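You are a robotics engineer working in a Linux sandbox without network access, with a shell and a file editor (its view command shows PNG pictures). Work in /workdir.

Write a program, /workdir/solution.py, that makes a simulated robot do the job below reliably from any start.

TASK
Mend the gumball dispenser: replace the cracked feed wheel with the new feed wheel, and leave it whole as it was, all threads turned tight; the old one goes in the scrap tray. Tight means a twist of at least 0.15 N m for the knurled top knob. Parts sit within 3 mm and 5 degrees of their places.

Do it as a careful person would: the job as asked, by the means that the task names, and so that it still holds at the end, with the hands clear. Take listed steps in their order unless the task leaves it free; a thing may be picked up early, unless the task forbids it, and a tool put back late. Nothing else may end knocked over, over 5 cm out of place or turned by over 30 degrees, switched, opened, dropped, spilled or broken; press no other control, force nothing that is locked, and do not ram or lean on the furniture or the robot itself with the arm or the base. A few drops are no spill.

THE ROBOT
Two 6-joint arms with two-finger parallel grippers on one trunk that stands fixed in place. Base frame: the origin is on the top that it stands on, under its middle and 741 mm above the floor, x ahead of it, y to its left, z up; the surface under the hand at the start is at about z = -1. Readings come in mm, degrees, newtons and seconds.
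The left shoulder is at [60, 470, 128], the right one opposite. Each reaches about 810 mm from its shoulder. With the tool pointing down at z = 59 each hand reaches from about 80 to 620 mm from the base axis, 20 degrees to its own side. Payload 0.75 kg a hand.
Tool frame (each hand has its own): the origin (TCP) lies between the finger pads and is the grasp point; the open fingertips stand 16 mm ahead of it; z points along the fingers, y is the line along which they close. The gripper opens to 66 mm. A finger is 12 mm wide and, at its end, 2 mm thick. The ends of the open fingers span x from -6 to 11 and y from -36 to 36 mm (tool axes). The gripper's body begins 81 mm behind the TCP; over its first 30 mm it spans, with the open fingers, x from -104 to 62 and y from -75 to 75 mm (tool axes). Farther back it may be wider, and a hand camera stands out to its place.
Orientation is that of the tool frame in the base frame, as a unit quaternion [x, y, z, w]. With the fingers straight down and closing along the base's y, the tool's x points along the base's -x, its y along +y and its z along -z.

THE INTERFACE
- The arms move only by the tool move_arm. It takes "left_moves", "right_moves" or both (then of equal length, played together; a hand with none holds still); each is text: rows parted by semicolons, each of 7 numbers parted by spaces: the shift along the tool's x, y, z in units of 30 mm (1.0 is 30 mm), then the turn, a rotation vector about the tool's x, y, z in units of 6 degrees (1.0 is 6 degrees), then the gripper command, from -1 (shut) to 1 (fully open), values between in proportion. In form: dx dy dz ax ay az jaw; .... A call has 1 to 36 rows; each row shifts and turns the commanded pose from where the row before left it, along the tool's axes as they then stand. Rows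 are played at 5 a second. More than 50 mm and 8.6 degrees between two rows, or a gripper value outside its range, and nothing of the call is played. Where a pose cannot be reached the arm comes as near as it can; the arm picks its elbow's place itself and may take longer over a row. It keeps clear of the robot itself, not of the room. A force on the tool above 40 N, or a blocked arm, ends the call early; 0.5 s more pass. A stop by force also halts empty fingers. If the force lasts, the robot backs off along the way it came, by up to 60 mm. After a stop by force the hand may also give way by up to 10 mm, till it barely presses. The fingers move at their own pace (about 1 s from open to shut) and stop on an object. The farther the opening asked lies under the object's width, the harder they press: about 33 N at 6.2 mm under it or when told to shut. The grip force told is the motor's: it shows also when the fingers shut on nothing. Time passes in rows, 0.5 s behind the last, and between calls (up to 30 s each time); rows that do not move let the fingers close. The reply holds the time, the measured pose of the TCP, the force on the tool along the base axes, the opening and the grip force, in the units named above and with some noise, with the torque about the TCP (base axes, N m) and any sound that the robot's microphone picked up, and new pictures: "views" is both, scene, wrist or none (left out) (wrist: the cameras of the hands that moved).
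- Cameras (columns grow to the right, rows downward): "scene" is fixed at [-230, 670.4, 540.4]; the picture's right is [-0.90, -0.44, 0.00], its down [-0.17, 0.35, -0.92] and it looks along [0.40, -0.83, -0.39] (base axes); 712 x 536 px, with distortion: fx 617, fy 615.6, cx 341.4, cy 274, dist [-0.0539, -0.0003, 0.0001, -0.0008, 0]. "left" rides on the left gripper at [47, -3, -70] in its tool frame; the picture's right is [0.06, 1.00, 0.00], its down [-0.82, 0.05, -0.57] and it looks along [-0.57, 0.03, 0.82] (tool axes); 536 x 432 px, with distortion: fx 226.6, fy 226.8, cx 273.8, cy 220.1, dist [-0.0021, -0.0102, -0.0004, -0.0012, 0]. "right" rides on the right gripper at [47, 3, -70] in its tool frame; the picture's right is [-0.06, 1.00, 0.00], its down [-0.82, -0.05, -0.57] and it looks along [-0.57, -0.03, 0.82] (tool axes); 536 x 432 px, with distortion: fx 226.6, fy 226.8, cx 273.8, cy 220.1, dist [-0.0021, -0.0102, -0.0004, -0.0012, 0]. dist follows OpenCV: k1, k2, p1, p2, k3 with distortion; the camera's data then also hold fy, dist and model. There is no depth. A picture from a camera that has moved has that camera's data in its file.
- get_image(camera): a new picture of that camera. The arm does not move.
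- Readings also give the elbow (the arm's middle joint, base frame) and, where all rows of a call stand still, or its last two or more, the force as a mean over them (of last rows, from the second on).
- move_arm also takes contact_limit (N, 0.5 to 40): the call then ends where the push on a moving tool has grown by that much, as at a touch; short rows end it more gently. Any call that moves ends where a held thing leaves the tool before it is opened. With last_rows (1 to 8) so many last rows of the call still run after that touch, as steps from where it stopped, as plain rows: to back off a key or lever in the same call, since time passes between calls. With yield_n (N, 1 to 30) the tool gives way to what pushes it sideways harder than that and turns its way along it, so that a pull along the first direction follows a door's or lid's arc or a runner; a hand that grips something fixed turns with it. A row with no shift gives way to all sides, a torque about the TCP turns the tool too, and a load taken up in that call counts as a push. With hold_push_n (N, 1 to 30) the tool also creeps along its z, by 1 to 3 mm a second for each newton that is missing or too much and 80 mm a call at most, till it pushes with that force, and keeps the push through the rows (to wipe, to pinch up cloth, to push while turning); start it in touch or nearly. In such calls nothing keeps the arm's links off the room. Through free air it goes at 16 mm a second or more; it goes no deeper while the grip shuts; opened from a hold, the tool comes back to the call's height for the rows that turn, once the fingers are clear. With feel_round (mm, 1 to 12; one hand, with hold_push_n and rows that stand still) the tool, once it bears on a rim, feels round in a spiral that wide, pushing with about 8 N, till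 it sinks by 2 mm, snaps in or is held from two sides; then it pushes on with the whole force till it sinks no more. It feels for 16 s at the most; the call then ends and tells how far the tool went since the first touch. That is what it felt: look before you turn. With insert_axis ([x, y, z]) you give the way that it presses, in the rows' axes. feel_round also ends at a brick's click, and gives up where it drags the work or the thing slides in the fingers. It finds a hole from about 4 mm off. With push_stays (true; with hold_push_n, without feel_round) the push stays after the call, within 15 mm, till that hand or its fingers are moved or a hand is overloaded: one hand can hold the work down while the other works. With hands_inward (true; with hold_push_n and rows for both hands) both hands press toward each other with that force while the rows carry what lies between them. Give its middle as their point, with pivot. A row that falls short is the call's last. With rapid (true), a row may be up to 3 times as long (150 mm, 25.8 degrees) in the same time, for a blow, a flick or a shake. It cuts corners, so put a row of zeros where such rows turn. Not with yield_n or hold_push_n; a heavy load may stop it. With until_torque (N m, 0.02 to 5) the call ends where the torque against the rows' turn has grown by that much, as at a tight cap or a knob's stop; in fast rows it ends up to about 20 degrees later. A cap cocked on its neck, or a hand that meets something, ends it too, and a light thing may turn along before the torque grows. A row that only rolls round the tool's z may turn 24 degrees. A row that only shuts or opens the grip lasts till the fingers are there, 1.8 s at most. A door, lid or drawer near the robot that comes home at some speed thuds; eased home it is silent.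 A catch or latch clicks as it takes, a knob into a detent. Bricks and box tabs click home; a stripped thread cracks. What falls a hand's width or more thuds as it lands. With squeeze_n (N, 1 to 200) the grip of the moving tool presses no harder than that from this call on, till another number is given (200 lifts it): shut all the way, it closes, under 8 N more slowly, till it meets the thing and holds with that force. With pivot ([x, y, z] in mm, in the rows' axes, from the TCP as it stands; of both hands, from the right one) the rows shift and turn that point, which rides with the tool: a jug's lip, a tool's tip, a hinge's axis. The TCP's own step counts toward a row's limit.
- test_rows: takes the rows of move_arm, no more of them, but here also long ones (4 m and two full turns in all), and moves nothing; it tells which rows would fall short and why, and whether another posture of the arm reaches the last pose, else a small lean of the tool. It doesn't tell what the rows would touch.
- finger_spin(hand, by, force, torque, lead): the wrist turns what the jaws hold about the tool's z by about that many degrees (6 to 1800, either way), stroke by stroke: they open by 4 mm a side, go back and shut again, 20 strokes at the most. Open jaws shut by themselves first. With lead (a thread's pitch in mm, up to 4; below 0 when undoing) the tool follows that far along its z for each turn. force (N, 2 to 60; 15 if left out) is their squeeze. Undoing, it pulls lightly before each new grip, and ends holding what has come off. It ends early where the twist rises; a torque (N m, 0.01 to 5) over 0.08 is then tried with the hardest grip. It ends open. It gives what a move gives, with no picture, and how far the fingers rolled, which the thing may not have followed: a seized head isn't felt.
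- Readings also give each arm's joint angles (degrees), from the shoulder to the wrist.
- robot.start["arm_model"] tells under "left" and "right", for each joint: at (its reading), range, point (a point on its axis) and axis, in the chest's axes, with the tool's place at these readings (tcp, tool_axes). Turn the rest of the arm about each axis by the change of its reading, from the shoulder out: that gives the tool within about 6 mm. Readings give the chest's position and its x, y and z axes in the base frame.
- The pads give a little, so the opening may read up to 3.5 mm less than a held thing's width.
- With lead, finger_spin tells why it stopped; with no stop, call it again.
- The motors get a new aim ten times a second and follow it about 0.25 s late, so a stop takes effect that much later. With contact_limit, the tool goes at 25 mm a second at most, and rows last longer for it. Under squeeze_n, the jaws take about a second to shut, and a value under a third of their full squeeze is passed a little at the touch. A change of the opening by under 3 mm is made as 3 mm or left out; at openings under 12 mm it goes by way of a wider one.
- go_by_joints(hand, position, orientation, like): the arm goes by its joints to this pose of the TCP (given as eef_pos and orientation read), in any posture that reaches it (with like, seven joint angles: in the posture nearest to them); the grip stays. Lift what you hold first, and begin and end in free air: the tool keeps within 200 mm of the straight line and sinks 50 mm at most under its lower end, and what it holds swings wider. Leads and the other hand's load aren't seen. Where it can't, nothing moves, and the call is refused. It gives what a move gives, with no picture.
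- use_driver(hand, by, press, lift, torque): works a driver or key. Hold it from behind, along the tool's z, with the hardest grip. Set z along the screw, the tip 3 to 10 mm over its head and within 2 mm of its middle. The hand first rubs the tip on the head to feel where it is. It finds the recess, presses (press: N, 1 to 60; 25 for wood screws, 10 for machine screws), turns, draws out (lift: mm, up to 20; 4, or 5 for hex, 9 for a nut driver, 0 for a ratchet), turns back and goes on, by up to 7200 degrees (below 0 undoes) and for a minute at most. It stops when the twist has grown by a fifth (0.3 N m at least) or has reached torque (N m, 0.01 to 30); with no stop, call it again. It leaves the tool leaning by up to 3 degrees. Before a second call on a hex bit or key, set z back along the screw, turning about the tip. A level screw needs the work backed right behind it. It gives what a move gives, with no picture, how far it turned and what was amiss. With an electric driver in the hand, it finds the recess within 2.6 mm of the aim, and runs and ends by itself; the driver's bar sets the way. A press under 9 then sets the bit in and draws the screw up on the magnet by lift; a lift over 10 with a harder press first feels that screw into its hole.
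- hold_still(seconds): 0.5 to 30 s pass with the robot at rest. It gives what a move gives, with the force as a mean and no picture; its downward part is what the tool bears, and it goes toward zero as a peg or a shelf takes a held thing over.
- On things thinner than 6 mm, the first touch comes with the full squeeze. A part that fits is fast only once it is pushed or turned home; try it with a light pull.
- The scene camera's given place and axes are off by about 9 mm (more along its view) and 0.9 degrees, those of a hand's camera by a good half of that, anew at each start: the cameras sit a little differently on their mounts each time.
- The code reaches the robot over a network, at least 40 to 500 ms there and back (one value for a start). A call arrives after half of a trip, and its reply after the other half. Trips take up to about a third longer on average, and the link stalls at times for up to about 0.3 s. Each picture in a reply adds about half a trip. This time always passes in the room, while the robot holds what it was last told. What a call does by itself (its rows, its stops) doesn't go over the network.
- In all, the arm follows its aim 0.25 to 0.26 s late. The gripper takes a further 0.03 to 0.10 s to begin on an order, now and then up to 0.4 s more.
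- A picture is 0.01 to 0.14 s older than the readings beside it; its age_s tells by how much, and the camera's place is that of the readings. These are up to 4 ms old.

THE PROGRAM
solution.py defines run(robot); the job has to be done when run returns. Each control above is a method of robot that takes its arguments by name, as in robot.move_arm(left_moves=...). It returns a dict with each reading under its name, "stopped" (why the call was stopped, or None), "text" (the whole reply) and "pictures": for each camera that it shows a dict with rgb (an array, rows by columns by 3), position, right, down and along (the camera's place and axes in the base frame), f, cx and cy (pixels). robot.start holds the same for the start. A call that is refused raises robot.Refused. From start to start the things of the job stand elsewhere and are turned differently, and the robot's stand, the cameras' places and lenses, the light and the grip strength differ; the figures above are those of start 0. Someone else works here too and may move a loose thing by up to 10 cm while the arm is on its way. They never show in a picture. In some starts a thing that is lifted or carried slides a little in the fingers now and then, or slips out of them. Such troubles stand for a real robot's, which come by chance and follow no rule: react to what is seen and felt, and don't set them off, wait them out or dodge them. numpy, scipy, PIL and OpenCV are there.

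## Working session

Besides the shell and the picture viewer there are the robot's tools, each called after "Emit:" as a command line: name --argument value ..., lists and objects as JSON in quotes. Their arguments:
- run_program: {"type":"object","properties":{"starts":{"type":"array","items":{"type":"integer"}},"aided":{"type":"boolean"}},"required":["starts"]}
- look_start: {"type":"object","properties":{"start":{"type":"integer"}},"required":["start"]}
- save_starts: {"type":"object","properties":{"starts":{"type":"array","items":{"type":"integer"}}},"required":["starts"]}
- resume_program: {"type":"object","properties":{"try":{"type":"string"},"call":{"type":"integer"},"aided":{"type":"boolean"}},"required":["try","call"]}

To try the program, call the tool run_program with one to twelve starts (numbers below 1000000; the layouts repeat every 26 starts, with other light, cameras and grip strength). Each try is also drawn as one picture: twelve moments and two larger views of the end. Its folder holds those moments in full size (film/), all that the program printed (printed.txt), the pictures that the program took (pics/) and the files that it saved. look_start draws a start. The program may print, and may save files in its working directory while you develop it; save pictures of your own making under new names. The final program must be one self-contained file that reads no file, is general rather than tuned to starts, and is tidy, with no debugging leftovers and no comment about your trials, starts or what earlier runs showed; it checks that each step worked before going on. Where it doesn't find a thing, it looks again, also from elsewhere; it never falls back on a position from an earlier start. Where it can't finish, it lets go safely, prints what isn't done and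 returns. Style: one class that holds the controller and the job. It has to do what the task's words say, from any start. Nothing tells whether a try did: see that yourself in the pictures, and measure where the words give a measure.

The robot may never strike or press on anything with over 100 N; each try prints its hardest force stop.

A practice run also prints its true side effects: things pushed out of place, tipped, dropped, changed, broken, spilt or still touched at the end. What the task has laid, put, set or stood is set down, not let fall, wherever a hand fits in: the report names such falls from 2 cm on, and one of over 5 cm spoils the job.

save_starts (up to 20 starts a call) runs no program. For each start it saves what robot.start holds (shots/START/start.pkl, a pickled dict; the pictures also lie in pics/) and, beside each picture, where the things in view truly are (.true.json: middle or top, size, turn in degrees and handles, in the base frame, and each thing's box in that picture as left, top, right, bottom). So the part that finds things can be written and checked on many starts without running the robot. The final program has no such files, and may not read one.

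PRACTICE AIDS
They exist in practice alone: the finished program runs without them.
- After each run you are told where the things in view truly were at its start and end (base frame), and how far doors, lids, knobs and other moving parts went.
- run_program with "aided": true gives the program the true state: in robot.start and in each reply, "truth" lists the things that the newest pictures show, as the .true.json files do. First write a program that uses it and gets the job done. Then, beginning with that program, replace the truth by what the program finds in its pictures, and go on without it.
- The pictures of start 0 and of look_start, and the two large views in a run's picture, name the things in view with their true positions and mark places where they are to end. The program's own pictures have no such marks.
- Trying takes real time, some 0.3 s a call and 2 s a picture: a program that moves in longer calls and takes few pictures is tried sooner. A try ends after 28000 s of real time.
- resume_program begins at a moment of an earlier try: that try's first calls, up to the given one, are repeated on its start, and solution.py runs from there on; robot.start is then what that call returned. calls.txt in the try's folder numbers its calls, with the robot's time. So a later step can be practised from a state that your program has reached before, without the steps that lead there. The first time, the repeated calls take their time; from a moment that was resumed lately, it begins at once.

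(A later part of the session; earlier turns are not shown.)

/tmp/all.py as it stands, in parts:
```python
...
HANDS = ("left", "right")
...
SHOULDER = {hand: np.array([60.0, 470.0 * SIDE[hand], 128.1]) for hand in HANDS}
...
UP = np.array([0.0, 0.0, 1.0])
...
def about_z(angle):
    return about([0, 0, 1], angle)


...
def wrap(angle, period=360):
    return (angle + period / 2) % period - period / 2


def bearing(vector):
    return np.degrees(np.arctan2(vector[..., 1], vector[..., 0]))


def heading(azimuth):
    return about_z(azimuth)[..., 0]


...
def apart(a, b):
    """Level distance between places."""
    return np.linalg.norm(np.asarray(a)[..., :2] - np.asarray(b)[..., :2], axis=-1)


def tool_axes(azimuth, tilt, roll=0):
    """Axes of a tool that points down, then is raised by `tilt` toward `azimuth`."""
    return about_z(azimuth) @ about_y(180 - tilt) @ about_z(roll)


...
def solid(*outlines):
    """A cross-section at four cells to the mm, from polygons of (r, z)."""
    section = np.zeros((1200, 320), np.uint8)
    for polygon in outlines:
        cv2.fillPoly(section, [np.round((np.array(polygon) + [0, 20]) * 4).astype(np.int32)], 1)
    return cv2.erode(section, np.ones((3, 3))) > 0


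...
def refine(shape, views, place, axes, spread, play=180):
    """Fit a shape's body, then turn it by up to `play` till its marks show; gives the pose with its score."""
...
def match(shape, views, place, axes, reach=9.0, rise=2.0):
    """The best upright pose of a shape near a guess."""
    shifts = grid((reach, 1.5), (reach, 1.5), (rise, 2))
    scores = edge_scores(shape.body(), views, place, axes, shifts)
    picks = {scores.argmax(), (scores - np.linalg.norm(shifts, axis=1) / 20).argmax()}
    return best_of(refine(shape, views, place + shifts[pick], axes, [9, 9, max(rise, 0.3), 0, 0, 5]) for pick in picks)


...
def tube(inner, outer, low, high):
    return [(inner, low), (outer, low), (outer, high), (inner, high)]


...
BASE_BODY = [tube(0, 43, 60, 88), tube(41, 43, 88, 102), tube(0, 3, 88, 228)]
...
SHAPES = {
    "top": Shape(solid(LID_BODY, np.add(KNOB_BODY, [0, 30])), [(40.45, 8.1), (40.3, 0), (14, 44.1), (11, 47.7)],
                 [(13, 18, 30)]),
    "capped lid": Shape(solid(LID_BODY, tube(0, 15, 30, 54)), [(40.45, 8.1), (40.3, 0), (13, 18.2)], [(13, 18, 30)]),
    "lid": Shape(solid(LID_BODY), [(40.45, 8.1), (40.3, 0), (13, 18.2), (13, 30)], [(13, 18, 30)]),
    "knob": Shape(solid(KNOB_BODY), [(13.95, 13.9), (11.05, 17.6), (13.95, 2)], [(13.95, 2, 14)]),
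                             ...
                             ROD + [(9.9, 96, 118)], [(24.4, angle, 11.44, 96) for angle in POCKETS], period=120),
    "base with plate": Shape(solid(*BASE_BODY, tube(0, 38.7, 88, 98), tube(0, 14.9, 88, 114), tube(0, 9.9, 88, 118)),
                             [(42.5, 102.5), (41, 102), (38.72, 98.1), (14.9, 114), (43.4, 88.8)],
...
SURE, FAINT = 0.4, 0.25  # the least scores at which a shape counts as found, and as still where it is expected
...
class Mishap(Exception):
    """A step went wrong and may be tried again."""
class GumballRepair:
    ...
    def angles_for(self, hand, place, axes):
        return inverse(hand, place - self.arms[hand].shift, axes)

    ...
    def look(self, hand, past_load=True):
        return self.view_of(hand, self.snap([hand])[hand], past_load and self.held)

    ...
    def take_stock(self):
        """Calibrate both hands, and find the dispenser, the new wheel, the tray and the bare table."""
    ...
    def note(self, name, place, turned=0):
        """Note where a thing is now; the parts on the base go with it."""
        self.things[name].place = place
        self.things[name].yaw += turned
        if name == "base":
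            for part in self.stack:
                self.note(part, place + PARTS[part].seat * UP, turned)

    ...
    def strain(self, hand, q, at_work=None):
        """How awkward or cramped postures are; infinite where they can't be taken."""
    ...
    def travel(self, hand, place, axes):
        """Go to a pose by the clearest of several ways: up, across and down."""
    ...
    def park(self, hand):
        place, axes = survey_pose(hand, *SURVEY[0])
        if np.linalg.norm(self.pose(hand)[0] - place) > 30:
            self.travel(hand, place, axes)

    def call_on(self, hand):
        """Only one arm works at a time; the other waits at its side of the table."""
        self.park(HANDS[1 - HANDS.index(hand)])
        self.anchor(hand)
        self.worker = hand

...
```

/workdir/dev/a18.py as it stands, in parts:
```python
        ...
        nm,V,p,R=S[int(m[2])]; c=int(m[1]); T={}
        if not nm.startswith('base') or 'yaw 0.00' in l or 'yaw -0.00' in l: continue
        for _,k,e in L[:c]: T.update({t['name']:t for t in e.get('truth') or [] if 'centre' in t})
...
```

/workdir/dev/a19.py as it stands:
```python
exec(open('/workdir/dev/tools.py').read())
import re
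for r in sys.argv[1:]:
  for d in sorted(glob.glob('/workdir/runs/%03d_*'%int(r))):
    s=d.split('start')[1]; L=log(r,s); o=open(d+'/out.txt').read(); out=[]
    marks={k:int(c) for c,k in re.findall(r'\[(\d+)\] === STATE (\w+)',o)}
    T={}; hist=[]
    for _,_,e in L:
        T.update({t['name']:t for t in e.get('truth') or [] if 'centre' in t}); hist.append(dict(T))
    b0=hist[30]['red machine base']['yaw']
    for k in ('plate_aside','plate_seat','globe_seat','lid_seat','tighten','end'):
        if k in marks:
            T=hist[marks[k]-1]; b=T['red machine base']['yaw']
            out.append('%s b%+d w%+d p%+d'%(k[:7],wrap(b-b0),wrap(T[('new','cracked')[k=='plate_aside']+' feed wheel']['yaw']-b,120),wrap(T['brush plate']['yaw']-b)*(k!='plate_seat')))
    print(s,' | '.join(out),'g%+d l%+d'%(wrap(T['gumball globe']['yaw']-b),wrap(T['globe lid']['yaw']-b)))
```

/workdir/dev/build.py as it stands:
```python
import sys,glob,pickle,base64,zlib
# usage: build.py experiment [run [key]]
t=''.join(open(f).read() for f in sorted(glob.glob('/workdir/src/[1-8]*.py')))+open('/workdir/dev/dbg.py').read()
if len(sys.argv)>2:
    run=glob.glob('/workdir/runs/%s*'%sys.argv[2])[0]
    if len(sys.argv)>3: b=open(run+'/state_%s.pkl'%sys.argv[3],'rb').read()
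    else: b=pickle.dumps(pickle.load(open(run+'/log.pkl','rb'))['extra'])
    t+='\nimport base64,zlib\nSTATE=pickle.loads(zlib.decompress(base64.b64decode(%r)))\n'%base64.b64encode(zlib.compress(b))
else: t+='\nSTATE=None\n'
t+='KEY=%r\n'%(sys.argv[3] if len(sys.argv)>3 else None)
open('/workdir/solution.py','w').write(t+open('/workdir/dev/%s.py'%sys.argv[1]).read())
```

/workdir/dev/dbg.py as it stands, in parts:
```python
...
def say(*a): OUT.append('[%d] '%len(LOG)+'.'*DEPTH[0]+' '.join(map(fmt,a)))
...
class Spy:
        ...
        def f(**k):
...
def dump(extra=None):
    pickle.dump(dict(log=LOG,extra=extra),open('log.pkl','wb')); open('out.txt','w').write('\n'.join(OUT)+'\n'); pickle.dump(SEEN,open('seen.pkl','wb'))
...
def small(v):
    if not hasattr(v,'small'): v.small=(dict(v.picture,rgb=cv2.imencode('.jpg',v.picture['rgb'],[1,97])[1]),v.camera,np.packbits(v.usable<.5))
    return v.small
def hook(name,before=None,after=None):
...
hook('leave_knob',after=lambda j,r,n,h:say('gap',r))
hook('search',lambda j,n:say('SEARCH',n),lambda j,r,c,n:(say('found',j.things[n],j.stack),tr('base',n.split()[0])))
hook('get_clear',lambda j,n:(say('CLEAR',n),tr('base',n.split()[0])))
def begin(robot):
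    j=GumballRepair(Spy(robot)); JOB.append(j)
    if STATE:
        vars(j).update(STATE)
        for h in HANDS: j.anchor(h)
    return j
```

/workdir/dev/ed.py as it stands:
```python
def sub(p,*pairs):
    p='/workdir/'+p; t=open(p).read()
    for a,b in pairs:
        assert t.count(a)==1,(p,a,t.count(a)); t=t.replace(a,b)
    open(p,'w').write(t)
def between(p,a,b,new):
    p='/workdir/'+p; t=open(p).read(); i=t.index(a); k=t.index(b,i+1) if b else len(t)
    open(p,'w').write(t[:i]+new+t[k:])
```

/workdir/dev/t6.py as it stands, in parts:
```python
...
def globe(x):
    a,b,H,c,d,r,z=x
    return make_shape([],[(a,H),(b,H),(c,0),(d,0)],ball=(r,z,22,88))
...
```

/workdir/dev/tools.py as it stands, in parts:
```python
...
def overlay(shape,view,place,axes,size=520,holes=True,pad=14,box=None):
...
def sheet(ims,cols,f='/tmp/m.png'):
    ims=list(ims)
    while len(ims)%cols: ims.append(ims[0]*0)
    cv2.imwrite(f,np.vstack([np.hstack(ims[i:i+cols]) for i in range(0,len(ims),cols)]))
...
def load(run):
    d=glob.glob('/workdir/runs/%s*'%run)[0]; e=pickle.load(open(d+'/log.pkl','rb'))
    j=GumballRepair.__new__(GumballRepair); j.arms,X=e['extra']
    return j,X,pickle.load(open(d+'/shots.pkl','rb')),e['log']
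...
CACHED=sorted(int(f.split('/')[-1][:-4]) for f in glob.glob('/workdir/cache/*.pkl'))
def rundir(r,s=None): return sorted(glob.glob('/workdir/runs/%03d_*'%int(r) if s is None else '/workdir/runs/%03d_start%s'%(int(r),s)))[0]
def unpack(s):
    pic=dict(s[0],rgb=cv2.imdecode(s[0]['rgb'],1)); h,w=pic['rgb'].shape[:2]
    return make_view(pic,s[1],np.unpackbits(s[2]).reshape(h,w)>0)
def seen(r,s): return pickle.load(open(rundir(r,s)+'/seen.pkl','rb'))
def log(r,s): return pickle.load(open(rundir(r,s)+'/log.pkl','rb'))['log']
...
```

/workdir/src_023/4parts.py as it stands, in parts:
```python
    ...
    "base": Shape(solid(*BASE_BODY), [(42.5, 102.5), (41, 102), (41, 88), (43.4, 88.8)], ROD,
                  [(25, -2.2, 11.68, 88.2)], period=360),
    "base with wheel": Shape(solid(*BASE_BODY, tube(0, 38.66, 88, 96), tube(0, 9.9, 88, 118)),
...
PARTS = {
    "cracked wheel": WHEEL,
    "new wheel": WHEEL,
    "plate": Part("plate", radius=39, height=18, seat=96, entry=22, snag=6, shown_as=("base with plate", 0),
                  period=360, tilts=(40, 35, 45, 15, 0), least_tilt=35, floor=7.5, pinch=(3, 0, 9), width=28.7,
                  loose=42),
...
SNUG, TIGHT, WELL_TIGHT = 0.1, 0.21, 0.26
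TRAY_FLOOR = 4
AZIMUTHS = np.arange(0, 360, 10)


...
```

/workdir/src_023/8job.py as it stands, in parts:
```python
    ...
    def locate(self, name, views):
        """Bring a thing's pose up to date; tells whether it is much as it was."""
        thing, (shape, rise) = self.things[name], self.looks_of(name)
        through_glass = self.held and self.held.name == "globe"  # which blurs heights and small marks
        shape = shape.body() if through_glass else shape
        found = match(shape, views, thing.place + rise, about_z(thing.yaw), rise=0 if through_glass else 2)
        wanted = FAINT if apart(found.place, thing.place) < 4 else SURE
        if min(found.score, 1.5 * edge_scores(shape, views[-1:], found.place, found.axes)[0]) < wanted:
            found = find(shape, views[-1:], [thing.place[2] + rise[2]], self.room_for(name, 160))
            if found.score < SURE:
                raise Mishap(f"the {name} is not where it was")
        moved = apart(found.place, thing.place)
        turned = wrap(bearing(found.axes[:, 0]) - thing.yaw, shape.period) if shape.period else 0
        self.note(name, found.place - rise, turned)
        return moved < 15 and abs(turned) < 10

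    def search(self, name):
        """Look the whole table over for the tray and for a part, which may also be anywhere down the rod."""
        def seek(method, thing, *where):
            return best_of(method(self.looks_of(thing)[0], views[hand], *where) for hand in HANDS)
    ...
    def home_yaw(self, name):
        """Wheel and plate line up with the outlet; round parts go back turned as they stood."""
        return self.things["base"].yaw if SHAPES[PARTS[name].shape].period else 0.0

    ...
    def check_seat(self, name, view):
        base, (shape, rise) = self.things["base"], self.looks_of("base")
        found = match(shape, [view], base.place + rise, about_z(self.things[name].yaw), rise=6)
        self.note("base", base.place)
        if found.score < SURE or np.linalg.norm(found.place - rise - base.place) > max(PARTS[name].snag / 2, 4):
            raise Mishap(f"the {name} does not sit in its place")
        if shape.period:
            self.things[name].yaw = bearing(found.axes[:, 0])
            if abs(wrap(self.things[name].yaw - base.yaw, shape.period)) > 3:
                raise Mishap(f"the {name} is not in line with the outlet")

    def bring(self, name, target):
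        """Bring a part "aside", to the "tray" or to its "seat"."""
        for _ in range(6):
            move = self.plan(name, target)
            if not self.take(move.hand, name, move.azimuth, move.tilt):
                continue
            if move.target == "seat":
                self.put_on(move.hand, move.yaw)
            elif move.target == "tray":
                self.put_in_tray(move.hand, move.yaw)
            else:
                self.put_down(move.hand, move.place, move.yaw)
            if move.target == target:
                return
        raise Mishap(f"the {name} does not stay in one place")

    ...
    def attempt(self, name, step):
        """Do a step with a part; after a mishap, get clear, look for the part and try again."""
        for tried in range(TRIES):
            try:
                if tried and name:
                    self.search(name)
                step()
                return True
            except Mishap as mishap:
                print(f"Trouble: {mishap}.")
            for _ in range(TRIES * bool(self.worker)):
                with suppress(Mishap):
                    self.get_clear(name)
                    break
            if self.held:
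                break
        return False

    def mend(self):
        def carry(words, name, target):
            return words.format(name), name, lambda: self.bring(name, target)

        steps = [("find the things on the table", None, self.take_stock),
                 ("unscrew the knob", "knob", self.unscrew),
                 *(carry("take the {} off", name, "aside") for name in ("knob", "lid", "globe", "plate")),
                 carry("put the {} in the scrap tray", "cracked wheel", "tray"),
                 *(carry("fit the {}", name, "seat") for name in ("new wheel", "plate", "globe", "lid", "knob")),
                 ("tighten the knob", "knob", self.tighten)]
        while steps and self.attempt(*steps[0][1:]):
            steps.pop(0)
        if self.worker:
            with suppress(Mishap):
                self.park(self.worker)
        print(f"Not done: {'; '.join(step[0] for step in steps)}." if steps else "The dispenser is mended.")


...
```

```bash
cd /workdir && sed -i 's/^    b0=hist\[30\]/    if len(hist)<40: continue\n    b0=hist[30]/' dev/a19.py && python3 dev/a19.py 22 23
```

```text
1 plate_a b+0 w+0 p+0 | plate_s b+0 w+1 p+0 | globe_s b+0 w-7 p+0 | lid_sea b+0 w-7 p+0 | tighten b+0 w-7 p+0 | end b+0 w-7 p+0 g+0 l-8
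3 plate_a b+0 w+0 p+0 | plate_s b+0 w+2 p+0 | globe_s b+0 w+2 p+3 | end b+0 w+2 p+3 g-9 l+2
4 plate_a b+0 w+0 p+0 | plate_s b+0 w+0 p+0 | globe_s b+0 w+0 p+1 | end b+0 w+0 p+1 g+30 l-71
5 plate_a b+0 w+0 p+0 | plate_s b+0 w+0 p+0 | globe_s b+0 w+0 p+1 | lid_sea b+0 w+0 p+1 | tighten b+0 w+0 p+1 | end b+0 w+0 p+1 g-2 l-13
6 plate_a b+0 w+0 p+0 | plate_s b+0 w+2 p+0 | globe_s b+0 w+2 p+1 | lid_sea b+1 w+1 p+0 | tighten b+1 w+1 p+1 | end b+1 w+1 p+1 g-2 l+3
7 plate_a b+0 w+0 p+0 | plate_s b+0 w+2 p+0 | globe_s b+0 w+2 p+1 | end b+0 w+2 p+1 g+21 l+6
8 plate_a b+0 w+0 p+0 | plate_s b+0 w+1 p+0 | globe_s b+0 w+1 p+3 | lid_sea b+0 w+1 p+3 | tighten b+0 w+2 p+3 | end b+0 w+1 p+3 g+0 l-1
10 plate_a b+0 w+0 p+0 | plate_s b+0 w+0 p+0 | globe_s b+0 w+0 p-1 | lid_sea b+0 w+0 p-1 | tighten b+0 w+0 p-1 | end b+0 w+0 p-1 g+1 l-3
11 plate_a b+0 w+0 p+0 | plate_s b-1 w+4 p+0 | globe_s b-1 w+4 p+6 | lid_sea b-1 w+4 p+6 | tighten b-1 w+4 p+6 | end b-1 w+4 p+6 g+0 l-2
12 plate_a b+0 w+0 p+0 | plate_s b+0 w+0 p+0 | globe_s b+0 w+0 p+0 | lid_sea b+0 w+0 p+0 | tighten b+0 w+0 p+1 | end b+0 w+0 p+1 g+0 l-9
13 plate_a b+1 w+0 p+0 | plate_s b+1 w+0 p+0 | globe_s b+1 w+0 p+1 | lid_sea b+1 w+0 p+1 | tighten b+1 w+0 p+0 | end b-1 w+1 p+1 g+0 l-1
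14 plate_a b+0 w+0 p+0 | plate_s b+0 w+1 p+0 | globe_s b+0 w+1 p+1 | lid_sea b+0 w+1 p+1 | tighten b+0 w+1 p+1 | end b+0 w-4 p-6 g+1 l+3
2 plate_a b-1 w+0 p+0 | plate_s b-1 w+0 p+0 | globe_s b-1 w-1 p-1 | lid_sea b-1 w-1 p-1 | tighten b-1 w-1 p+0 | end b-1 w-1 p-1 g+0 l-8
3 plate_a b+0 w+0 p+0 | plate_s b+0 w+2 p+0 | globe_s b+0 w+2 p+2 | lid_sea b+0 w+2 p+2 | tighten b+0 w+1 p+1 | end b-1 w+1 p+1 g-4 l-4
4 plate_a b+0 w+0 p+0 | plate_s b+0 w-1 p+0 | globe_s b+0 w-1 p+1 | lid_sea b+0 w-1 p+1 | tighten b+0 w+1 p+0 | end b+0 w+2 p+0 g-1 l-6
7 plate_a b+0 w+0 p+0 | plate_s b+0 w+0 p+0 | globe_s b+0 w+0 p+1 | lid_sea b+0 w+0 p+1 | tighten b+0 w+0 p+1 | end b+0 w+0 p+1 g+1 l+3
9 plate_a b+0 w+0 p+0 | plate_s b+0 w-1 p+0 | globe_s b+0 w-1 p+0 | lid_sea b+0 w-1 p+0 | tighten b+0 w-1 p-3 | end b+0 w-1 p-4 g+0 l-136
```

```bash
cd /workdir && cat > dev/t24.py <<'E'
exec(open('/workdir/dev/tools.py').read())
import re
C=[]
for r in (20,22,23):
  for d in sorted(glob.glob('/workdir/runs/%03d_*'%r)):
    s=d.split('start')[1]; L=log(r,s); S=seen(r,s)
    for l in open(d+'/out.txt'):
        m=re.match(r'\[(\d+)\] \.*match#(\d+) base with plate',l)
        if not m or 'yaw 0.00' in l or 'yaw -0.00' in l: continue
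        nm,V,p,R=S[int(m[2])]; T={}
        for _,k,e in L[:int(m[1])]: T.update({t['name']:t for t in e.get('truth') or [] if 'centre' in t})
        C.append((s,[unpack(v) for v in V],p,T['brush plate']['yaw']-90))
pickle.dump(C,open('/tmp/plates.pkl','wb'))
sh=SHAPES['base with plate']
def sec(z): return solid(*BASE_BODY, tube(0, 38.7, 88, z), tube(0, 14.9, 88, 114), tube(0, 9.9, 88, 118))
for tag,x in (('now',sh),('97',replace(sh,section=sec(97),holes=[(26.4,180,9.47,97.05)])),('97.5',replace(sh,section=sec(97),holes=[(26.4,180,9.47,97.5)])),('both',replace(sh,section=sec(96),holes=[(26.4,180,9.47,98.1),(26.4,180,9.47,96.1)]))):
    e=np.array([wrap(bearing(match(x,V,p,about_z(y+2)).axes[:,0])-y) for s,V,p,y in C])
    print(tag,e.mean().round(2),e.std().round(2),np.sort(np.abs(e))[-6:])
E
python3 dev/t24.py
```

```text
now 0.02 1.32 [2.5  2.52 3.   3.18 3.22 3.5 ]
97 -0.32 2.62 [4.09 4.2  4.22 4.39 4.61 5.02]
97.5 -0.07 2.04 [3.29 3.61 3.67 3.9  4.15 4.22]
both -0.05 1.58 [3.34 3.45 3.84 4.   4.07 5.25]
```

```bash
cd /workdir && cat > dev/t25.py <<'E'
exec(open('/workdir/dev/tools.py').read())
C=pickle.load(open('/tmp/plates.pkl','rb')); sh=SHAPES['base with plate']; print(len(C))
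for z,rr in ((98.1,9.47),(98.5,9.47),(99,9.47),(98.3,9.2),(98.3,9.8)):
    x=replace(sh,holes=[(26.4,180,rr,z)])
    F=[match(x,V,p,about_z(y+2)) for s,V,p,y in C]; e=np.array([wrap(bearing(f.axes[:,0])-c[3]) for f,c in zip(F,C)])
    print(z,rr,e.mean().round(2),e.std().round(2),np.sort(np.abs(e))[-6:])
    if z==98.1:
        I=np.argsort(-abs(e))[:6]; B=[[a,b,98] for a in(-33,33) for b in(-33,33)]
        sheet([overlay(x,C[i][1][-1],F[i].place,about_z(C[i][3]),box=B,pad=0) for i in I],3)
E
python3 dev/t25.py
```

```text
73
98.1 9.47 0.02 1.32 [2.5  2.52 3.   3.18 3.22 3.5 ]
98.5 9.47 0.18 1.16 [2.37 2.51 2.77 2.84 2.85 2.85]
99 9.47 0.53 1.47 [2.63 2.64 2.65 3.03 4.22 4.49]
98.3 9.2 0.4 1.28 [2.51 2.69 2.76 2.83 2.98 3.11]
98.3 9.8 -0.2 1.36 [2.94 3.   3.28 3.76 3.82 3.92]
```

View /tmp/m.png

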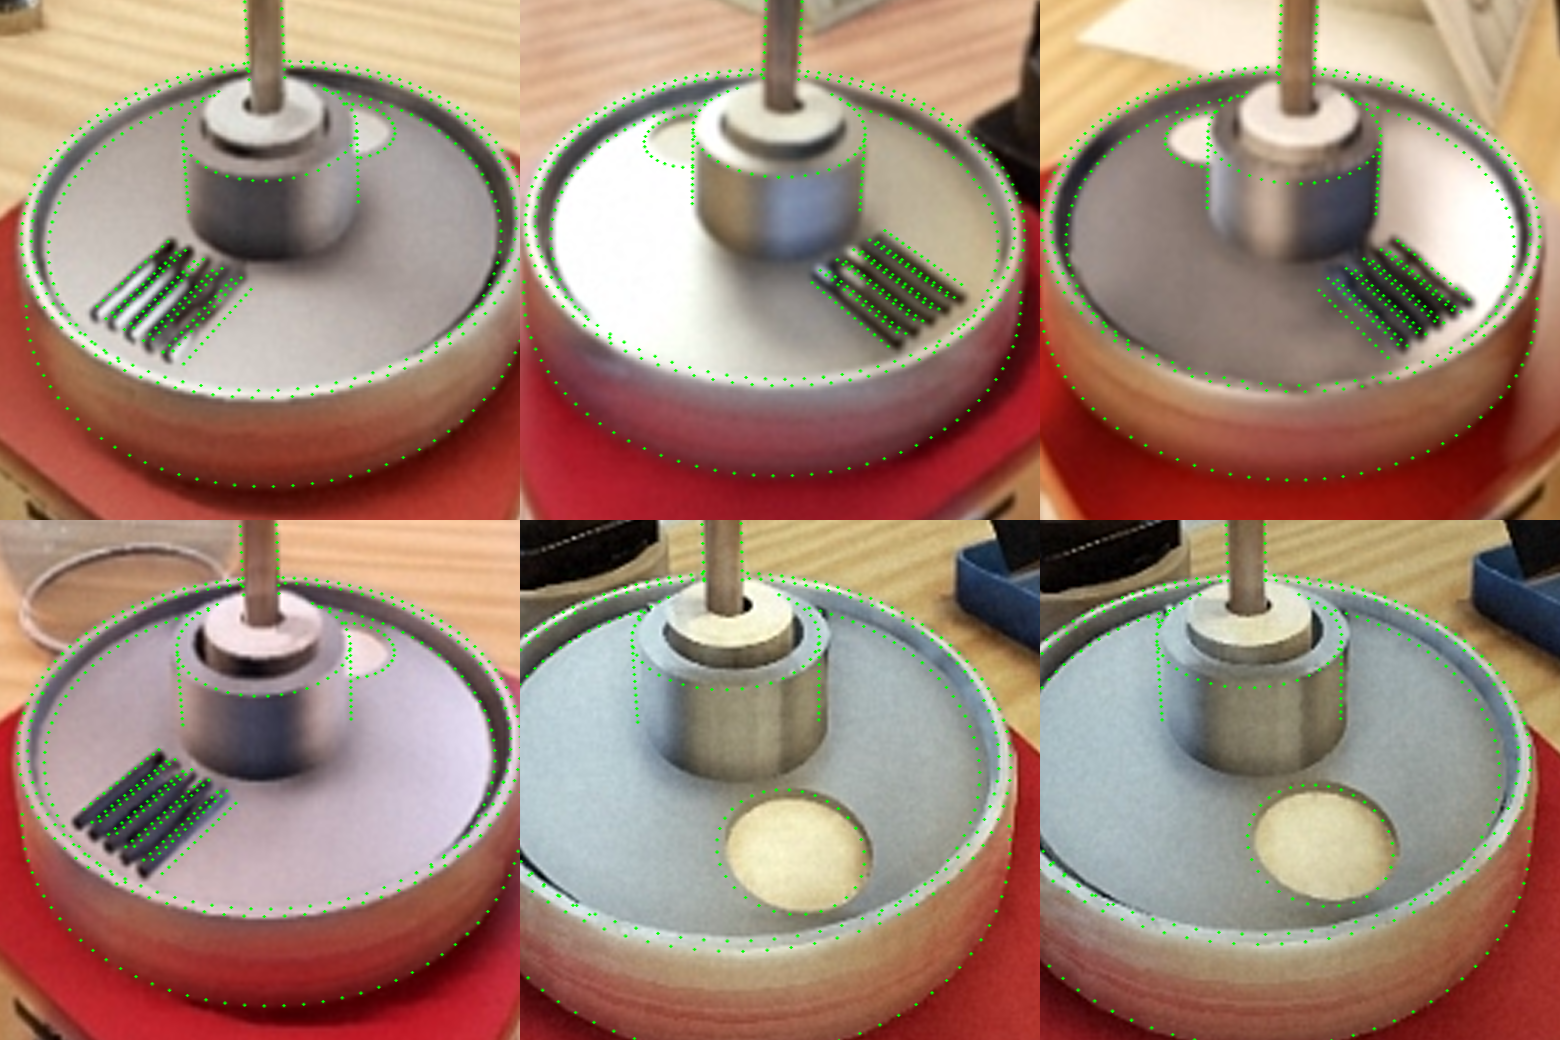

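```bash
cd /workdir && cat > dev/t25.py <<'E'
exec(open('/workdir/dev/tools.py').read())
C=pickle.load(open('/tmp/plates.pkl','rb')); sh=SHAPES['plate']; print(len(C))
sec=solid(tube(0, 38.7, 0, 2), tube(0, 14.9, 0, 18),tube(0,9.9,0,22),tube(41,43,-8,6),tube(0,3,0,132))
V={'plain':sh,'occl':replace(sh,section=sec),'occl-top':replace(sh,section=sec,rings=[(38.72,2.1),(14.9,2.1),(14.9,18),(11.17,18)]),'collar':replace(sh,section=sec,rings=[(14.9,2.1),(14.9,18),(11.17,18)]),'collar0':replace(sh,rings=sh.rings[2:])}
for k,x in V.items():
    F=[refine(x,V,p+96*UP,about_z(y+2),[2,2,0.3,0,0,5],play=16) for s,V,p,y in C]; e=np.array([wrap(bearing(f.axes[:,0])-c[3]) for f,c in zip(F,C)])
    print(k,e.mean().round(2),e.std().round(2),np.sort(np.abs(e))[-6:],min(f.score for f in F))
E
python3 dev/t25.py
```

```text
73
plain 0.01 0.74 [1.29 1.31 1.41 1.64 1.68 2.18] 0.48569441382450473
occl 0.01 0.72 [1.28 1.36 1.37 1.41 1.67 2.14] 0.4573154076417976
occl-top 0.02 0.72 [1.29 1.3  1.31 1.41 1.71 2.13] 0.46028347285841636
collar 0.06 0.82 [1.43 1.5  1.52 1.66 2.   3.06] 0.3743969632967927
collar0 0.01 0.84 [1.48 1.51 1.66 2.   2.34 2.87] 0.34125668067245024
```

```bash
cd /workdir && python3 - <<'E'
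exec(open('/workdir/dev/ed.py').read())
sub('src/4parts.py',("(25, -2.2, 11.68, 88.2)","(25, -1.4, 11.68, 88.2)"))
sub('src/8job.py',("""        moved = apart(found.place, thing.place)
        turned = wrap(bearing(found.axes[:, 0]) - thing.yaw, shape.period) if shape.period else 0
        self.note(name, found.place - rise, turned)
        return moved < 15 and abs(turned) < 10
""","""        turned = wrap(bearing(found.axes[:, 0]) - thing.yaw, shape.period) if shape.period else 0
        unmoved = apart(found.place, thing.place) < 15 and abs(turned) < 10
        if unmoved and name == "base" and "cracked wheel" not in self.stack:
            turned = 0  # the old wheel has shown the base's turn best
        self.note(name, found.place - rise, turned)
        return unmoved
"""),
("""        if shape.period:
            self.things[name].yaw = bearing(found.axes[:, 0])
            if abs""","""        if shape.period:
            found = refine(SHAPES[PARTS[name].shape], [view], found.place + PARTS[name].seat * UP, found.axes, PLAY, 16)
            self.things[name].yaw = bearing(found.axes[:, 0])
            if abs"""))
sub('src/4parts.py',("TRAY_FLOOR = 4\n","TRAY_FLOOR = 4\nPLAY = [2, 2, 0.3, 0, 0, 5]  # how far a seated wheel or plate can shift and turn\n"))
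E
cat > dev/e19.py <<'E'
def run(robot):
    j=begin(robot); res=[]
    try:
        j.take_stock(); base=j.things['base']
        hand = min(HANDS, key=lambda each: apart(base.place, SHOULDER[each])); j.call_on(hand)
        for tilt,far,high in ((0,100,175),(20,80,240)):
            az=np.arange(0,360,30)
            P=base.place+high*UP-far*heading(az); R=tool_axes(az,tilt)
            c=j.strain(hand,j.angles_for(hand,P,R)); say(tilt,c)
            for i in sorted(np.argsort(c)[:4]):
                if np.isfinite(c[i]):
                    j.travel(hand,P[i],R[i]); res.append((tilt,az[i],small(j.look(hand)),base.place,TRUTH['brush plate']['yaw']-90))
    except Exception: say(traceback.format_exc())
    finally: dump(); pickle.dump(res,open('res.pkl','wb'))
E
python3 dev/build.py e19
```

```text
(no output)
```

Emit:
run_program --starts '[15,16,17,18,19,20]' --aided true

```text
start 15: the program ran to its end; ended at 160 s after 46 calls; force stops 0; side effects: none; picture: runs/025_start15/film.png
truly, at the start (base frame, mm): red machine base middle [278.0, -35.0, 104.0], turned -130.0 degrees; new feed wheel middle [57.0, -157.0, 5.0], turned 21.0 degrees; brush plate middle [280.0, -36.0, 95.0], turned -130.0 degrees; gumball globe middle [280.0, -36.0, 132.0], turned -130.0 degrees; globe lid middle [280.0, -36.0, 195.0], turned -130.0 degrees; knurled top knob middle [280.0, -36.0, 219.0], turned -130.0 degrees; cracked feed wheel middle [280.0, -36.0, 93.0], turned -130.0 degrees; scrap tray top [205.0, 230.0, -6.0], turned 14.0 degrees; scrap tray middle [205.0, 230.0, 4.0], turned -76.0 degrees; gumball refill jar middle [470.0, 365.0, 55.0], turned -84.0 degrees
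truly, at the end (base frame, mm): red machine base middle [278.0, -35.0, 104.0], turned -130.0 degrees; new feed wheel middle [57.0, -157.0, 5.0], turned 21.0 degrees; brush plate middle [280.0, -36.0, 95.0], turned -130.0 degrees; gumball globe middle [280.0, -36.0, 132.0], turned -130.0 degrees; globe lid middle [280.0, -36.0, 195.0], turned -130.0 degrees; knurled top knob middle [280.0, -36.0, 219.0], turned -130.0 degrees; cracked feed wheel middle [280.0, -36.0, 93.0], turned -130.0 degrees; scrap tray top [205.0, 230.0, -6.0], turned 14.0 degrees; gumball refill jar middle [470.0, 365.0, 55.0], turned -84.0 degrees; leaflet middle [455.0, -429.0, 123.0], turned -89.0 degrees; scrap tray middle [205.0, 230.0, 4.0], turned -76.0 degrees

start 16: the program ran to its end; ended at 151 s after 46 calls; force stops 0; side effects: none; picture: runs/025_start16/film.png
truly, at the start (base frame, mm): red machine base middle [143.0, -92.0, 110.0], turned -25.0 degrees; new feed wheel middle [196.0, -245.0, 11.0], turned 107.0 degrees; brush plate middle [144.0, -90.0, 101.0], turned -25.0 degrees; gumball globe middle [144.0, -90.0, 138.0], turned -25.0 degrees; globe lid middle [144.0, -90.0, 201.0], turned -25.0 degrees; knurled top knob middle [144.0, -90.0, 225.0], turned -25.0 degrees; cracked feed wheel middle [144.0, -90.0, 99.0], turned -25.0 degrees; scrap tray top [152.0, 110.0, 0.0], turned -34.0 degrees; gumball refill jar middle [445.0, 371.0, 61.0], turned -85.0 degrees; leaflet middle [395.0, -420.0, 129.0], turned -83.0 degrees
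truly, at the end (base frame, mm): red machine base middle [143.0, -92.0, 110.0], turned -25.0 degrees; new feed wheel middle [196.0, -245.0, 11.0], turned 107.0 degrees; brush plate middle [144.0, -90.0, 101.0], turned -25.0 degrees; gumball globe middle [144.0, -90.0, 138.0], turned -25.0 degrees; globe lid middle [144.0, -90.0, 201.0], turned -25.0 degrees; knurled top knob middle [144.0, -90.0, 225.0], turned -25.0 degrees; cracked feed wheel middle [144.0, -90.0, 99.0], turned -25.0 degrees; scrap tray top [152.0, 110.0, 0.0], turned -34.0 degrees; gumball refill jar middle [445.0, 371.0, 61.0], turned -85.0 degrees; scrap tray middle [152.0, 110.0, 10.0], turned -124.0 degrees; leaflet middle [395.0, -420.0, 129.0], turned -83.0 degrees

start 17: the program ran to its end; ended at 146 s after 45 calls; force stops 0; side effects: none; picture: runs/025_start17/film.png
truly, at the start (base frame, mm): red machine base middle [144.0, -116.0, 107.0], turned -80.0 degrees; new feed wheel middle [108.0, -312.0, 8.0], turned -125.0 degrees; brush plate middle [146.0, -115.0, 98.0], turned -80.0 degrees; gumball globe middle [146.0, -115.0, 135.0], turned -80.0 degrees; globe lid middle [146.0, -115.0, 198.0], turned -80.0 degrees; knurled top knob middle [146.0, -115.0, 221.0], turned -80.0 degrees; scrap tray top [43.0, 198.0, -3.0], turned -6.0 degrees; gumball refill jar middle [418.0, 333.0, 58.0], turned -84.0 degrees; leaflet middle [458.0, -469.0, 125.0], turned -76.0 degrees
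truly, at the end (base frame, mm): red machine base middle [144.0, -116.0, 107.0], turned -80.0 degrees; new feed wheel middle [108.0, -312.0, 8.0], turned -125.0 degrees; brush plate middle [146.0, -115.0, 98.0], turned -80.0 degrees; gumball globe middle [146.0, -115.0, 135.0], turned -80.0 degrees; globe lid middle [146.0, -115.0, 198.0], turned -80.0 degrees; knurled top knob middle [146.0, -115.0, 221.0], turned -80.0 degrees; cracked feed wheel middle [146.0, -115.0, 96.0], turned -80.0 degrees; scrap tray top [43.0, 198.0, -3.0], turned -6.0 degrees; gumball refill jar middle [418.0, 333.0, 58.0], turned -84.0 degrees; leaflet middle [458.0, -469.0, 125.0], turned -76.0 degrees

start 18: the program ran to its end; ended at 157 s after 45 calls; force stops 0; side effects: none; picture: runs/025_start18/film.png
truly, at the start (base frame, mm): red machine base middle [274.0, -73.0, 111.0], turned -106.0 degrees; new feed wheel middle [35.0, -231.0, 12.0], turned -123.0 degrees; brush plate middle [276.0, -73.0, 102.0], turned -106.0 degrees; gumball globe middle [276.0, -73.0, 139.0], turned -106.0 degrees; globe lid middle [276.0, -73.0, 202.0], turned -106.0 degrees; knurled top knob middle [276.0, -73.0, 226.0], turned -106.0 degrees; cracked feed wheel middle [276.0, -73.0, 100.0], turned -106.0 degrees; scrap tray top [244.0, 199.0, 1.0], turned 4.0 degrees; scrap tray middle [244.0, 199.0, 11.0], turned -86.0 degrees; gumball refill jar middle [504.0, 295.0, 62.0], turned -94.0 degrees
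truly, at the end (base frame, mm): red machine base middle [274.0, -73.0, 111.0], turned -106.0 degrees; new feed wheel middle [35.0, -231.0, 12.0], turned -123.0 degrees; brush plate middle [276.0, -73.0, 102.0], turned -106.0 degrees; gumball globe middle [276.0, -73.0, 139.0], turned -106.0 degrees; globe lid middle [276.0, -73.0, 202.0], turned -106.0 degrees; knurled top knob middle [276.0, -73.0, 226.0], turned -106.0 degrees; cracked feed wheel middle [276.0, -73.0, 100.0], turned -106.0 degrees; scrap tray top [244.0, 199.0, 1.0], turned 4.0 degrees; gumball refill jar middle [504.0, 295.0, 62.0], turned -94.0 degrees; leaflet middle [413.0, -496.0, 129.0], turned -101.0 degrees; scrap tray middle [244.0, 199.0, 11.0], turned -86.0 degrees

start 19: the program ran to its end; ended at 161 s after 46 calls; force stops 0; side effects: none; picture: runs/025_start19/film.png
truly, at the start (base frame, mm): red machine base middle [169.0, -33.0, 111.0], turned -168.0 degrees; new feed wheel middle [69.0, -279.0, 11.0], turned -141.0 degrees; brush plate middle [170.0, -35.0, 101.0], turned -168.0 degrees; gumball globe middle [170.0, -35.0, 138.0], turned -168.0 degrees; globe lid middle [170.0, -35.0, 201.0], turned -168.0 degrees; knurled top knob middle [170.0, -35.0, 225.0], turned -168.0 degrees; cracked feed wheel middle [170.0, -35.0, 99.0], turned -168.0 degrees; scrap tray top [97.0, 155.0, 0.0], turned -2.0 degrees; leaflet middle [428.0, -331.0, 129.0], turned -77.0 degrees; scrap tray middle [97.0, 155.0, 10.0], turned -92.0 degrees; gumball refill jar middle [493.0, 361.0, 61.0], turned -89.0 degrees
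truly, at the end (base frame, mm): red machine base middle [169.0, -33.0, 111.0], turned -168.0 degrees; new feed wheel middle [69.0, -279.0, 11.0], turned -141.0 degrees; brush plate middle [170.0, -35.0, 101.0], turned -168.0 degrees; gumball globe middle [170.0, -35.0, 138.0], turned -168.0 degrees; globe lid middle [170.0, -35.0, 201.0], turned -168.0 degrees; knurled top knob middle [170.0, -35.0, 225.0], turned -168.0 degrees; cracked feed wheel middle [170.0, -35.0, 99.0], turned -168.0 degrees; scrap tray top [97.0, 155.0, 0.0], turned -2.0 degrees; gumball refill jar middle [493.0, 361.0, 61.0], turned -89.0 degrees; leaflet middle [428.0, -331.0, 129.0], turned -77.0 degrees; scrap tray middle [97.0, 155.0, 10.0], turned -92.0 degrees

start 20: the program ran to its end; ended at 153 s after 46 calls; force stops 0; side effects: none; picture: runs/025_start20/film.png
truly, at the start (base frame, mm): red machine base middle [130.0, -150.0, 112.0], turned -68.0 degrees; new feed wheel middle [220.0, -314.0, 13.0], turned 78.0 degrees; brush plate middle [132.0, -149.0, 103.0], turned -68.0 degrees; gumball globe middle [132.0, -149.0, 140.0], turned -68.0 degrees; globe lid middle [132.0, -149.0, 203.0], turned -68.0 degrees; knurled top knob middle [132.0, -149.0, 227.0], turned -68.0 degrees; cracked feed wheel middle [132.0, -149.0, 101.0], turned -68.0 degrees; scrap tray top [56.0, 188.0, 2.0], turned -10.0 degrees; leaflet middle [455.0, -412.0, 131.0], turned -83.0 degrees; gumball refill jar middle [482.0, 360.0, 63.0], turned -91.0 degrees
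truly, at the end (base frame, mm): red machine base middle [130.0, -150.0, 112.0], turned -68.0 degrees; new feed wheel middle [220.0, -314.0, 13.0], turned 78.0 degrees; brush plate middle [132.0, -149.0, 103.0], turned -68.0 degrees; gumball globe middle [132.0, -149.0, 140.0], turned -68.0 degrees; globe lid middle [132.0, -149.0, 203.0], turned -68.0 degrees; knurled top knob middle [132.0, -149.0, 227.0], turned -68.0 degrees; cracked feed wheel middle [132.0, -149.0, 101.0], turned -68.0 degrees; scrap tray top [56.0, 188.0, 2.0], turned -10.0 degrees; gumball refill jar middle [482.0, 360.0, 63.0], turned -91.0 degrees; leaflet middle [455.0, -412.0, 131.0], turned -83.0 degrees
```

```bash
cd /workdir && cat > dev/t26.py <<'E'
exec(open('/workdir/dev/tools.py').read())
ims=[]; B=[[a,b,2] for a in(-40,40) for b in(-40,40)]
for s in range(15,21):
    o=[]
    for k,(tilt,az,v,p,y) in enumerate(pickle.load(open('runs/025_start%d/res.pkl'%s,'rb'))):
        v=unpack(v); f=match(SHAPES['plate'],[v],p+96*UP,about_z(y+3))
        o.append('t%d a%d %.1f s%.2f|'%(tilt,wrap(az-y),wrap(bearing(f.axes[:,0])-y),f.score))
        if k in(1,5): ims.append(overlay(SHAPES['plate'],v,f.place,f.axes,size=400,box=B))
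    print(s,*o)
sheet(ims,4)
E
python3 dev/t26.py
```

```text
15 t0 a-110 0.3 s0.49| t0 a-80 -0.1 s0.54| t0 a-50 -0.5 s0.53| t0 a-20 -0.1 s0.48| t20 a-110 0.9 s0.41| t20 a-80 -0.2 s0.48| t20 a-50 -0.4 s0.48| t20 a-20 0.1 s0.44|
16 t0 a145 -0.2 s0.52| t0 a175 0.3 s0.54| t0 a-155 0.5 s0.54| t0 a-125 -0.4 s0.40| t20 a145 -0.2 s0.51| t20 a175 -0.4 s0.54| t20 a-155 0.2 s0.49| t20 a-125 0.6 s0.37|
17 t0 a-160 0.4 s0.46| t0 a-130 1.1 s0.53| t0 a-100 1.3 s0.50| t0 a-70 1.2 s0.42| t20 a-160 1.6 s0.42| t20 a-130 1.3 s0.49| t20 a-100 1.0 s0.44| t20 a-70 2.0 s0.41|
18 t0 a-134 1.5 s0.39| t0 a-104 -0.3 s0.48| t0 a-74 -0.5 s0.56| t0 a-44 0.3 s0.37| t20 a-134 -0.2 s0.38| t20 a-104 -0.2 s0.48| t20 a-74 -0.2 s0.49| t20 a-44 0.1 s0.36|
19 t0 a-72 1.0 s0.55| t0 a-42 -0.0 s0.60| t0 a-12 -0.2 s0.56| t0 a18 -0.1 s0.47| t20 a-72 0.5 s0.54| t20 a-42 0.3 s0.57| t20 a-12 0.0 s0.53| t20 a18 -0.0 s0.45|
20 t0 a-172 -3.8 s0.57| t0 a-142 -0.9 s0.56| t0 a-112 -0.3 s0.49| t0 a-82 -0.7 s0.45| t20 a-172 -0.6 s0.55| t20 a-142 -0.3 s0.46| t20 a-112 -1.0 s0.56| t20 a-82 0.4 s0.38|
```

View /tmp/m.png

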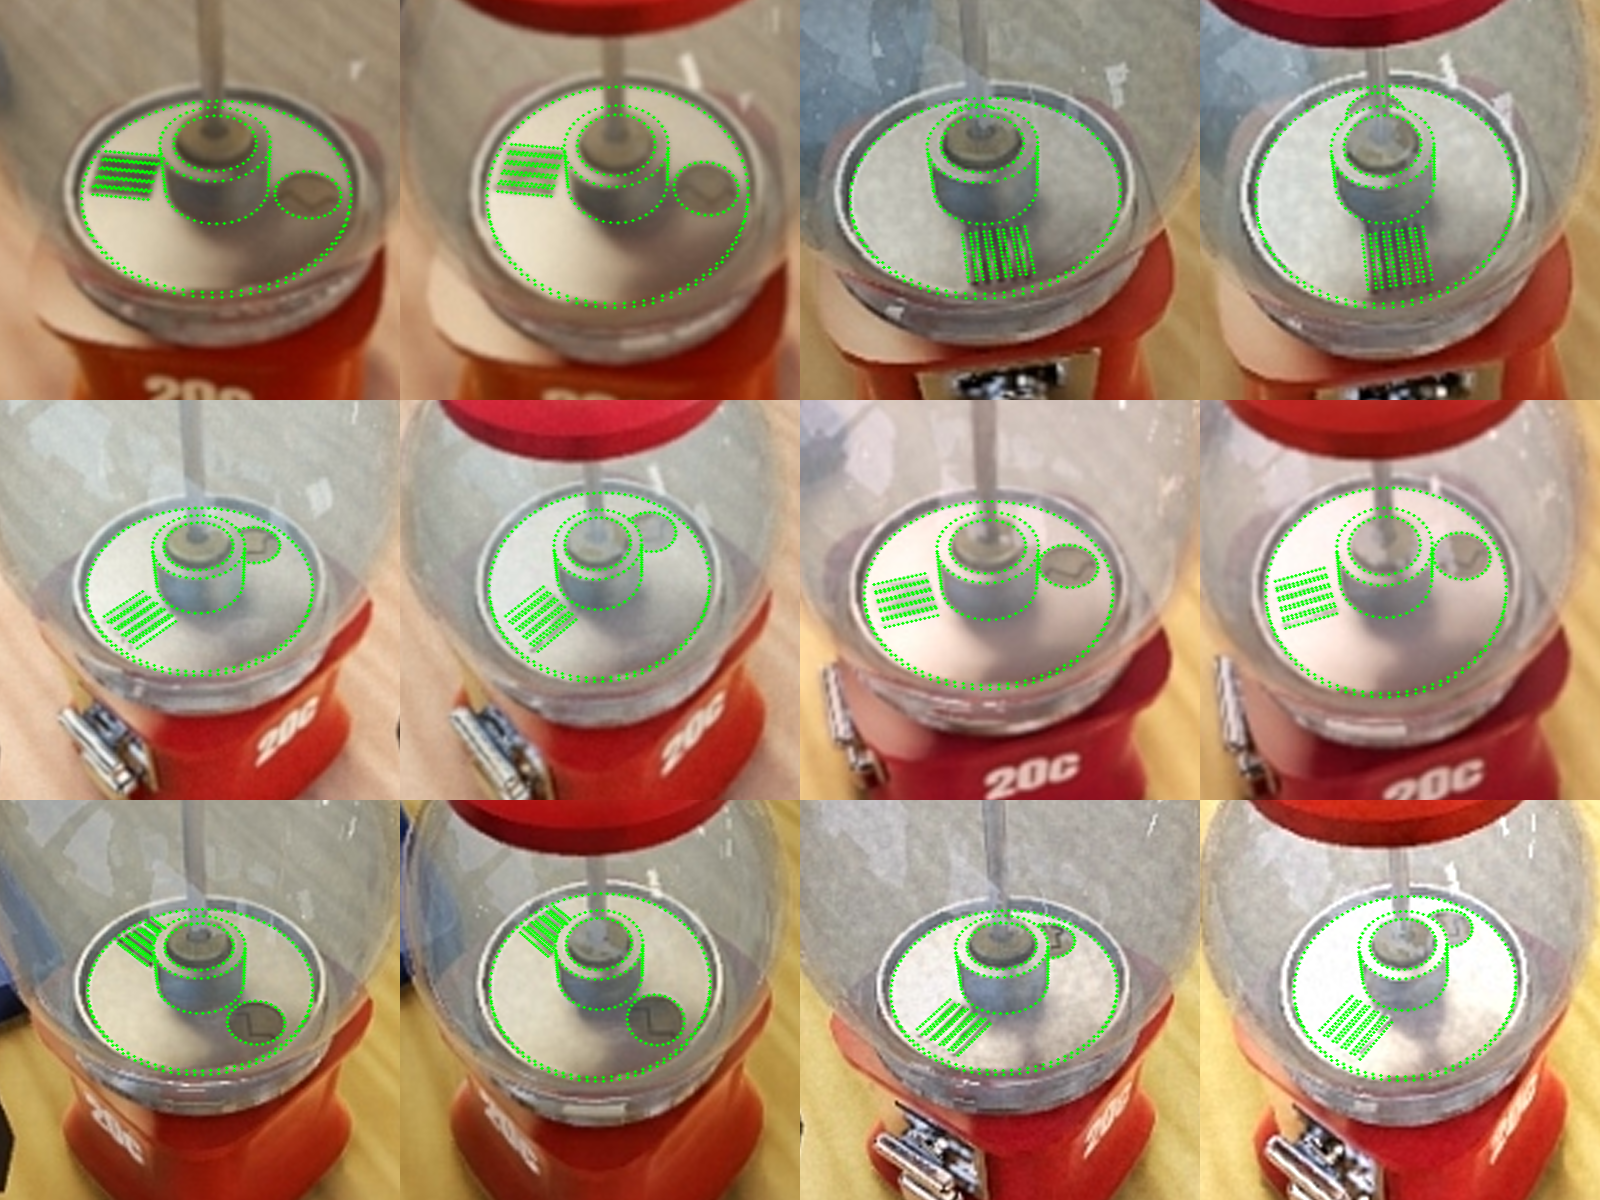

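```bash
cd /workdir && python3 - <<'E'
exec(open('/workdir/dev/ed.py').read())
sub('src/4parts.py',("PLAY = [2, 2, 0.3, 0, 0, 5]  # how far a seated wheel or plate can shift and turn\n",""))
between('src/8job.py',"        if shape.period:\n            found = refine","    def bring(",'''        if shape.period:
            self.read_turn(name, view)
            if self.skew(name) > 3:
                raise Mishap(f"the {name} is not in line with the outlet")

    def read_turn(self, name, view):
        """A seated wheel or plate has play round the rod, so its own outline tells its turn best."""
        thing = self.things[name]
        found = match(SHAPES[PARTS[name].shape], [view], thing.place, about_z(thing.yaw))
        if found.score < FAINT:
            raise Mishap(f"the {name} does not show in its seat")
        thing.yaw = bearing(found.axes[:, 0])

    def skew(self, name):
        return abs(wrap(self.things[name].yaw - self.home_yaw(name), PARTS[name].period))

    def look_in(self):
        """See the plate through the glass, from a side where the collar doesn't hide its window."""
        hand, plate = self.worker, self.things["plate"]
        places, axes = plate.place + 80 * UP - 100 * heading(AZIMUTHS), tool_axes(AZIMUTHS, 0)
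        costs = self.strain(hand, self.angles_for(hand, places, axes)) + 6 * (abs(wrap(AZIMUTHS - plate.yaw)) > 130)
        self.travel(hand, places[costs.argmin()], axes[costs.argmin()])
        self.read_turn("plate", self.look(hand))

''')
between('src/8job.py',"    def mend(self):","def run(robot)",'''    def work_through(self, steps):
        """Do steps in their order; gives the words for those that aren't done."""
        return [step[0] for step in itertools.dropwhile(lambda step: self.attempt(*step[1:]), steps)]

    def mend(self):
        def carry(words, name, target):
            return words.format(name), name, lambda: self.bring(name, target)

        opening = [("unscrew the knob", "knob", self.unscrew),
                   *(carry("take the {} off", name, "aside") for name in ("knob", "lid", "globe", "plate"))]
        closing = [*(carry("fit the {}", name, "seat") for name in ("new wheel", "plate", "globe", "lid", "knob")),
                   ("tighten the knob", "knob", self.tighten), ("check the plate", "knob", self.look_in)]
        undone = self.work_through([("find the things on the table", None, self.take_stock), *opening,
                                    carry("put the {} in the scrap tray", "cracked wheel", "tray"), *closing])
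        if not undone and self.skew("plate") > 4:
            print("Trouble: the plate has turned under the globe.")
            undone = self.work_through(opening + closing) or ["line the plate up"] * bool(self.skew("plate") > 5)
        if self.worker:
            with suppress(Mishap):
                self.park(self.worker)
        print(f"Not done: {'; '.join(undone)}." if undone else "The dispenser is mended.")


''')
sub('src/8job.py',("            except Mishap as mishap:","            except (Mishap, ValueError) as mishap:"))
sub('dev/dbg.py',("hook('search'","hook('read_turn',after=lambda j,r,n,name,v:say('skew',name,wrap(j.things[name].yaw-j.home_yaw(name),PARTS[name].period)))\nhook('search'"))
E
cat > /tmp/a.py <<'E'
exec(open('/workdir/dev/tools.py').read())
C=pickle.load(open('/tmp/plates.pkl','rb')); x=SHAPES['plate']
F=[match(x,V[-1:],p+96*UP,about_z(y+2)) for s,V,p,y in C]; e=np.array([wrap(bearing(f.axes[:,0])-c[3]) for f,c in zip(F,C)])
print(e.mean().round(2),e.std().round(2),np.sort(np.abs(e))[-6:],min(f.score for f in F))
E
python3 /tmp/a.py; python3 dev/build.py e12
```

```text
-0.02 0.77 [1.22 1.25 1.32 1.69 1.83 3.05] 0.4841488730940044
```

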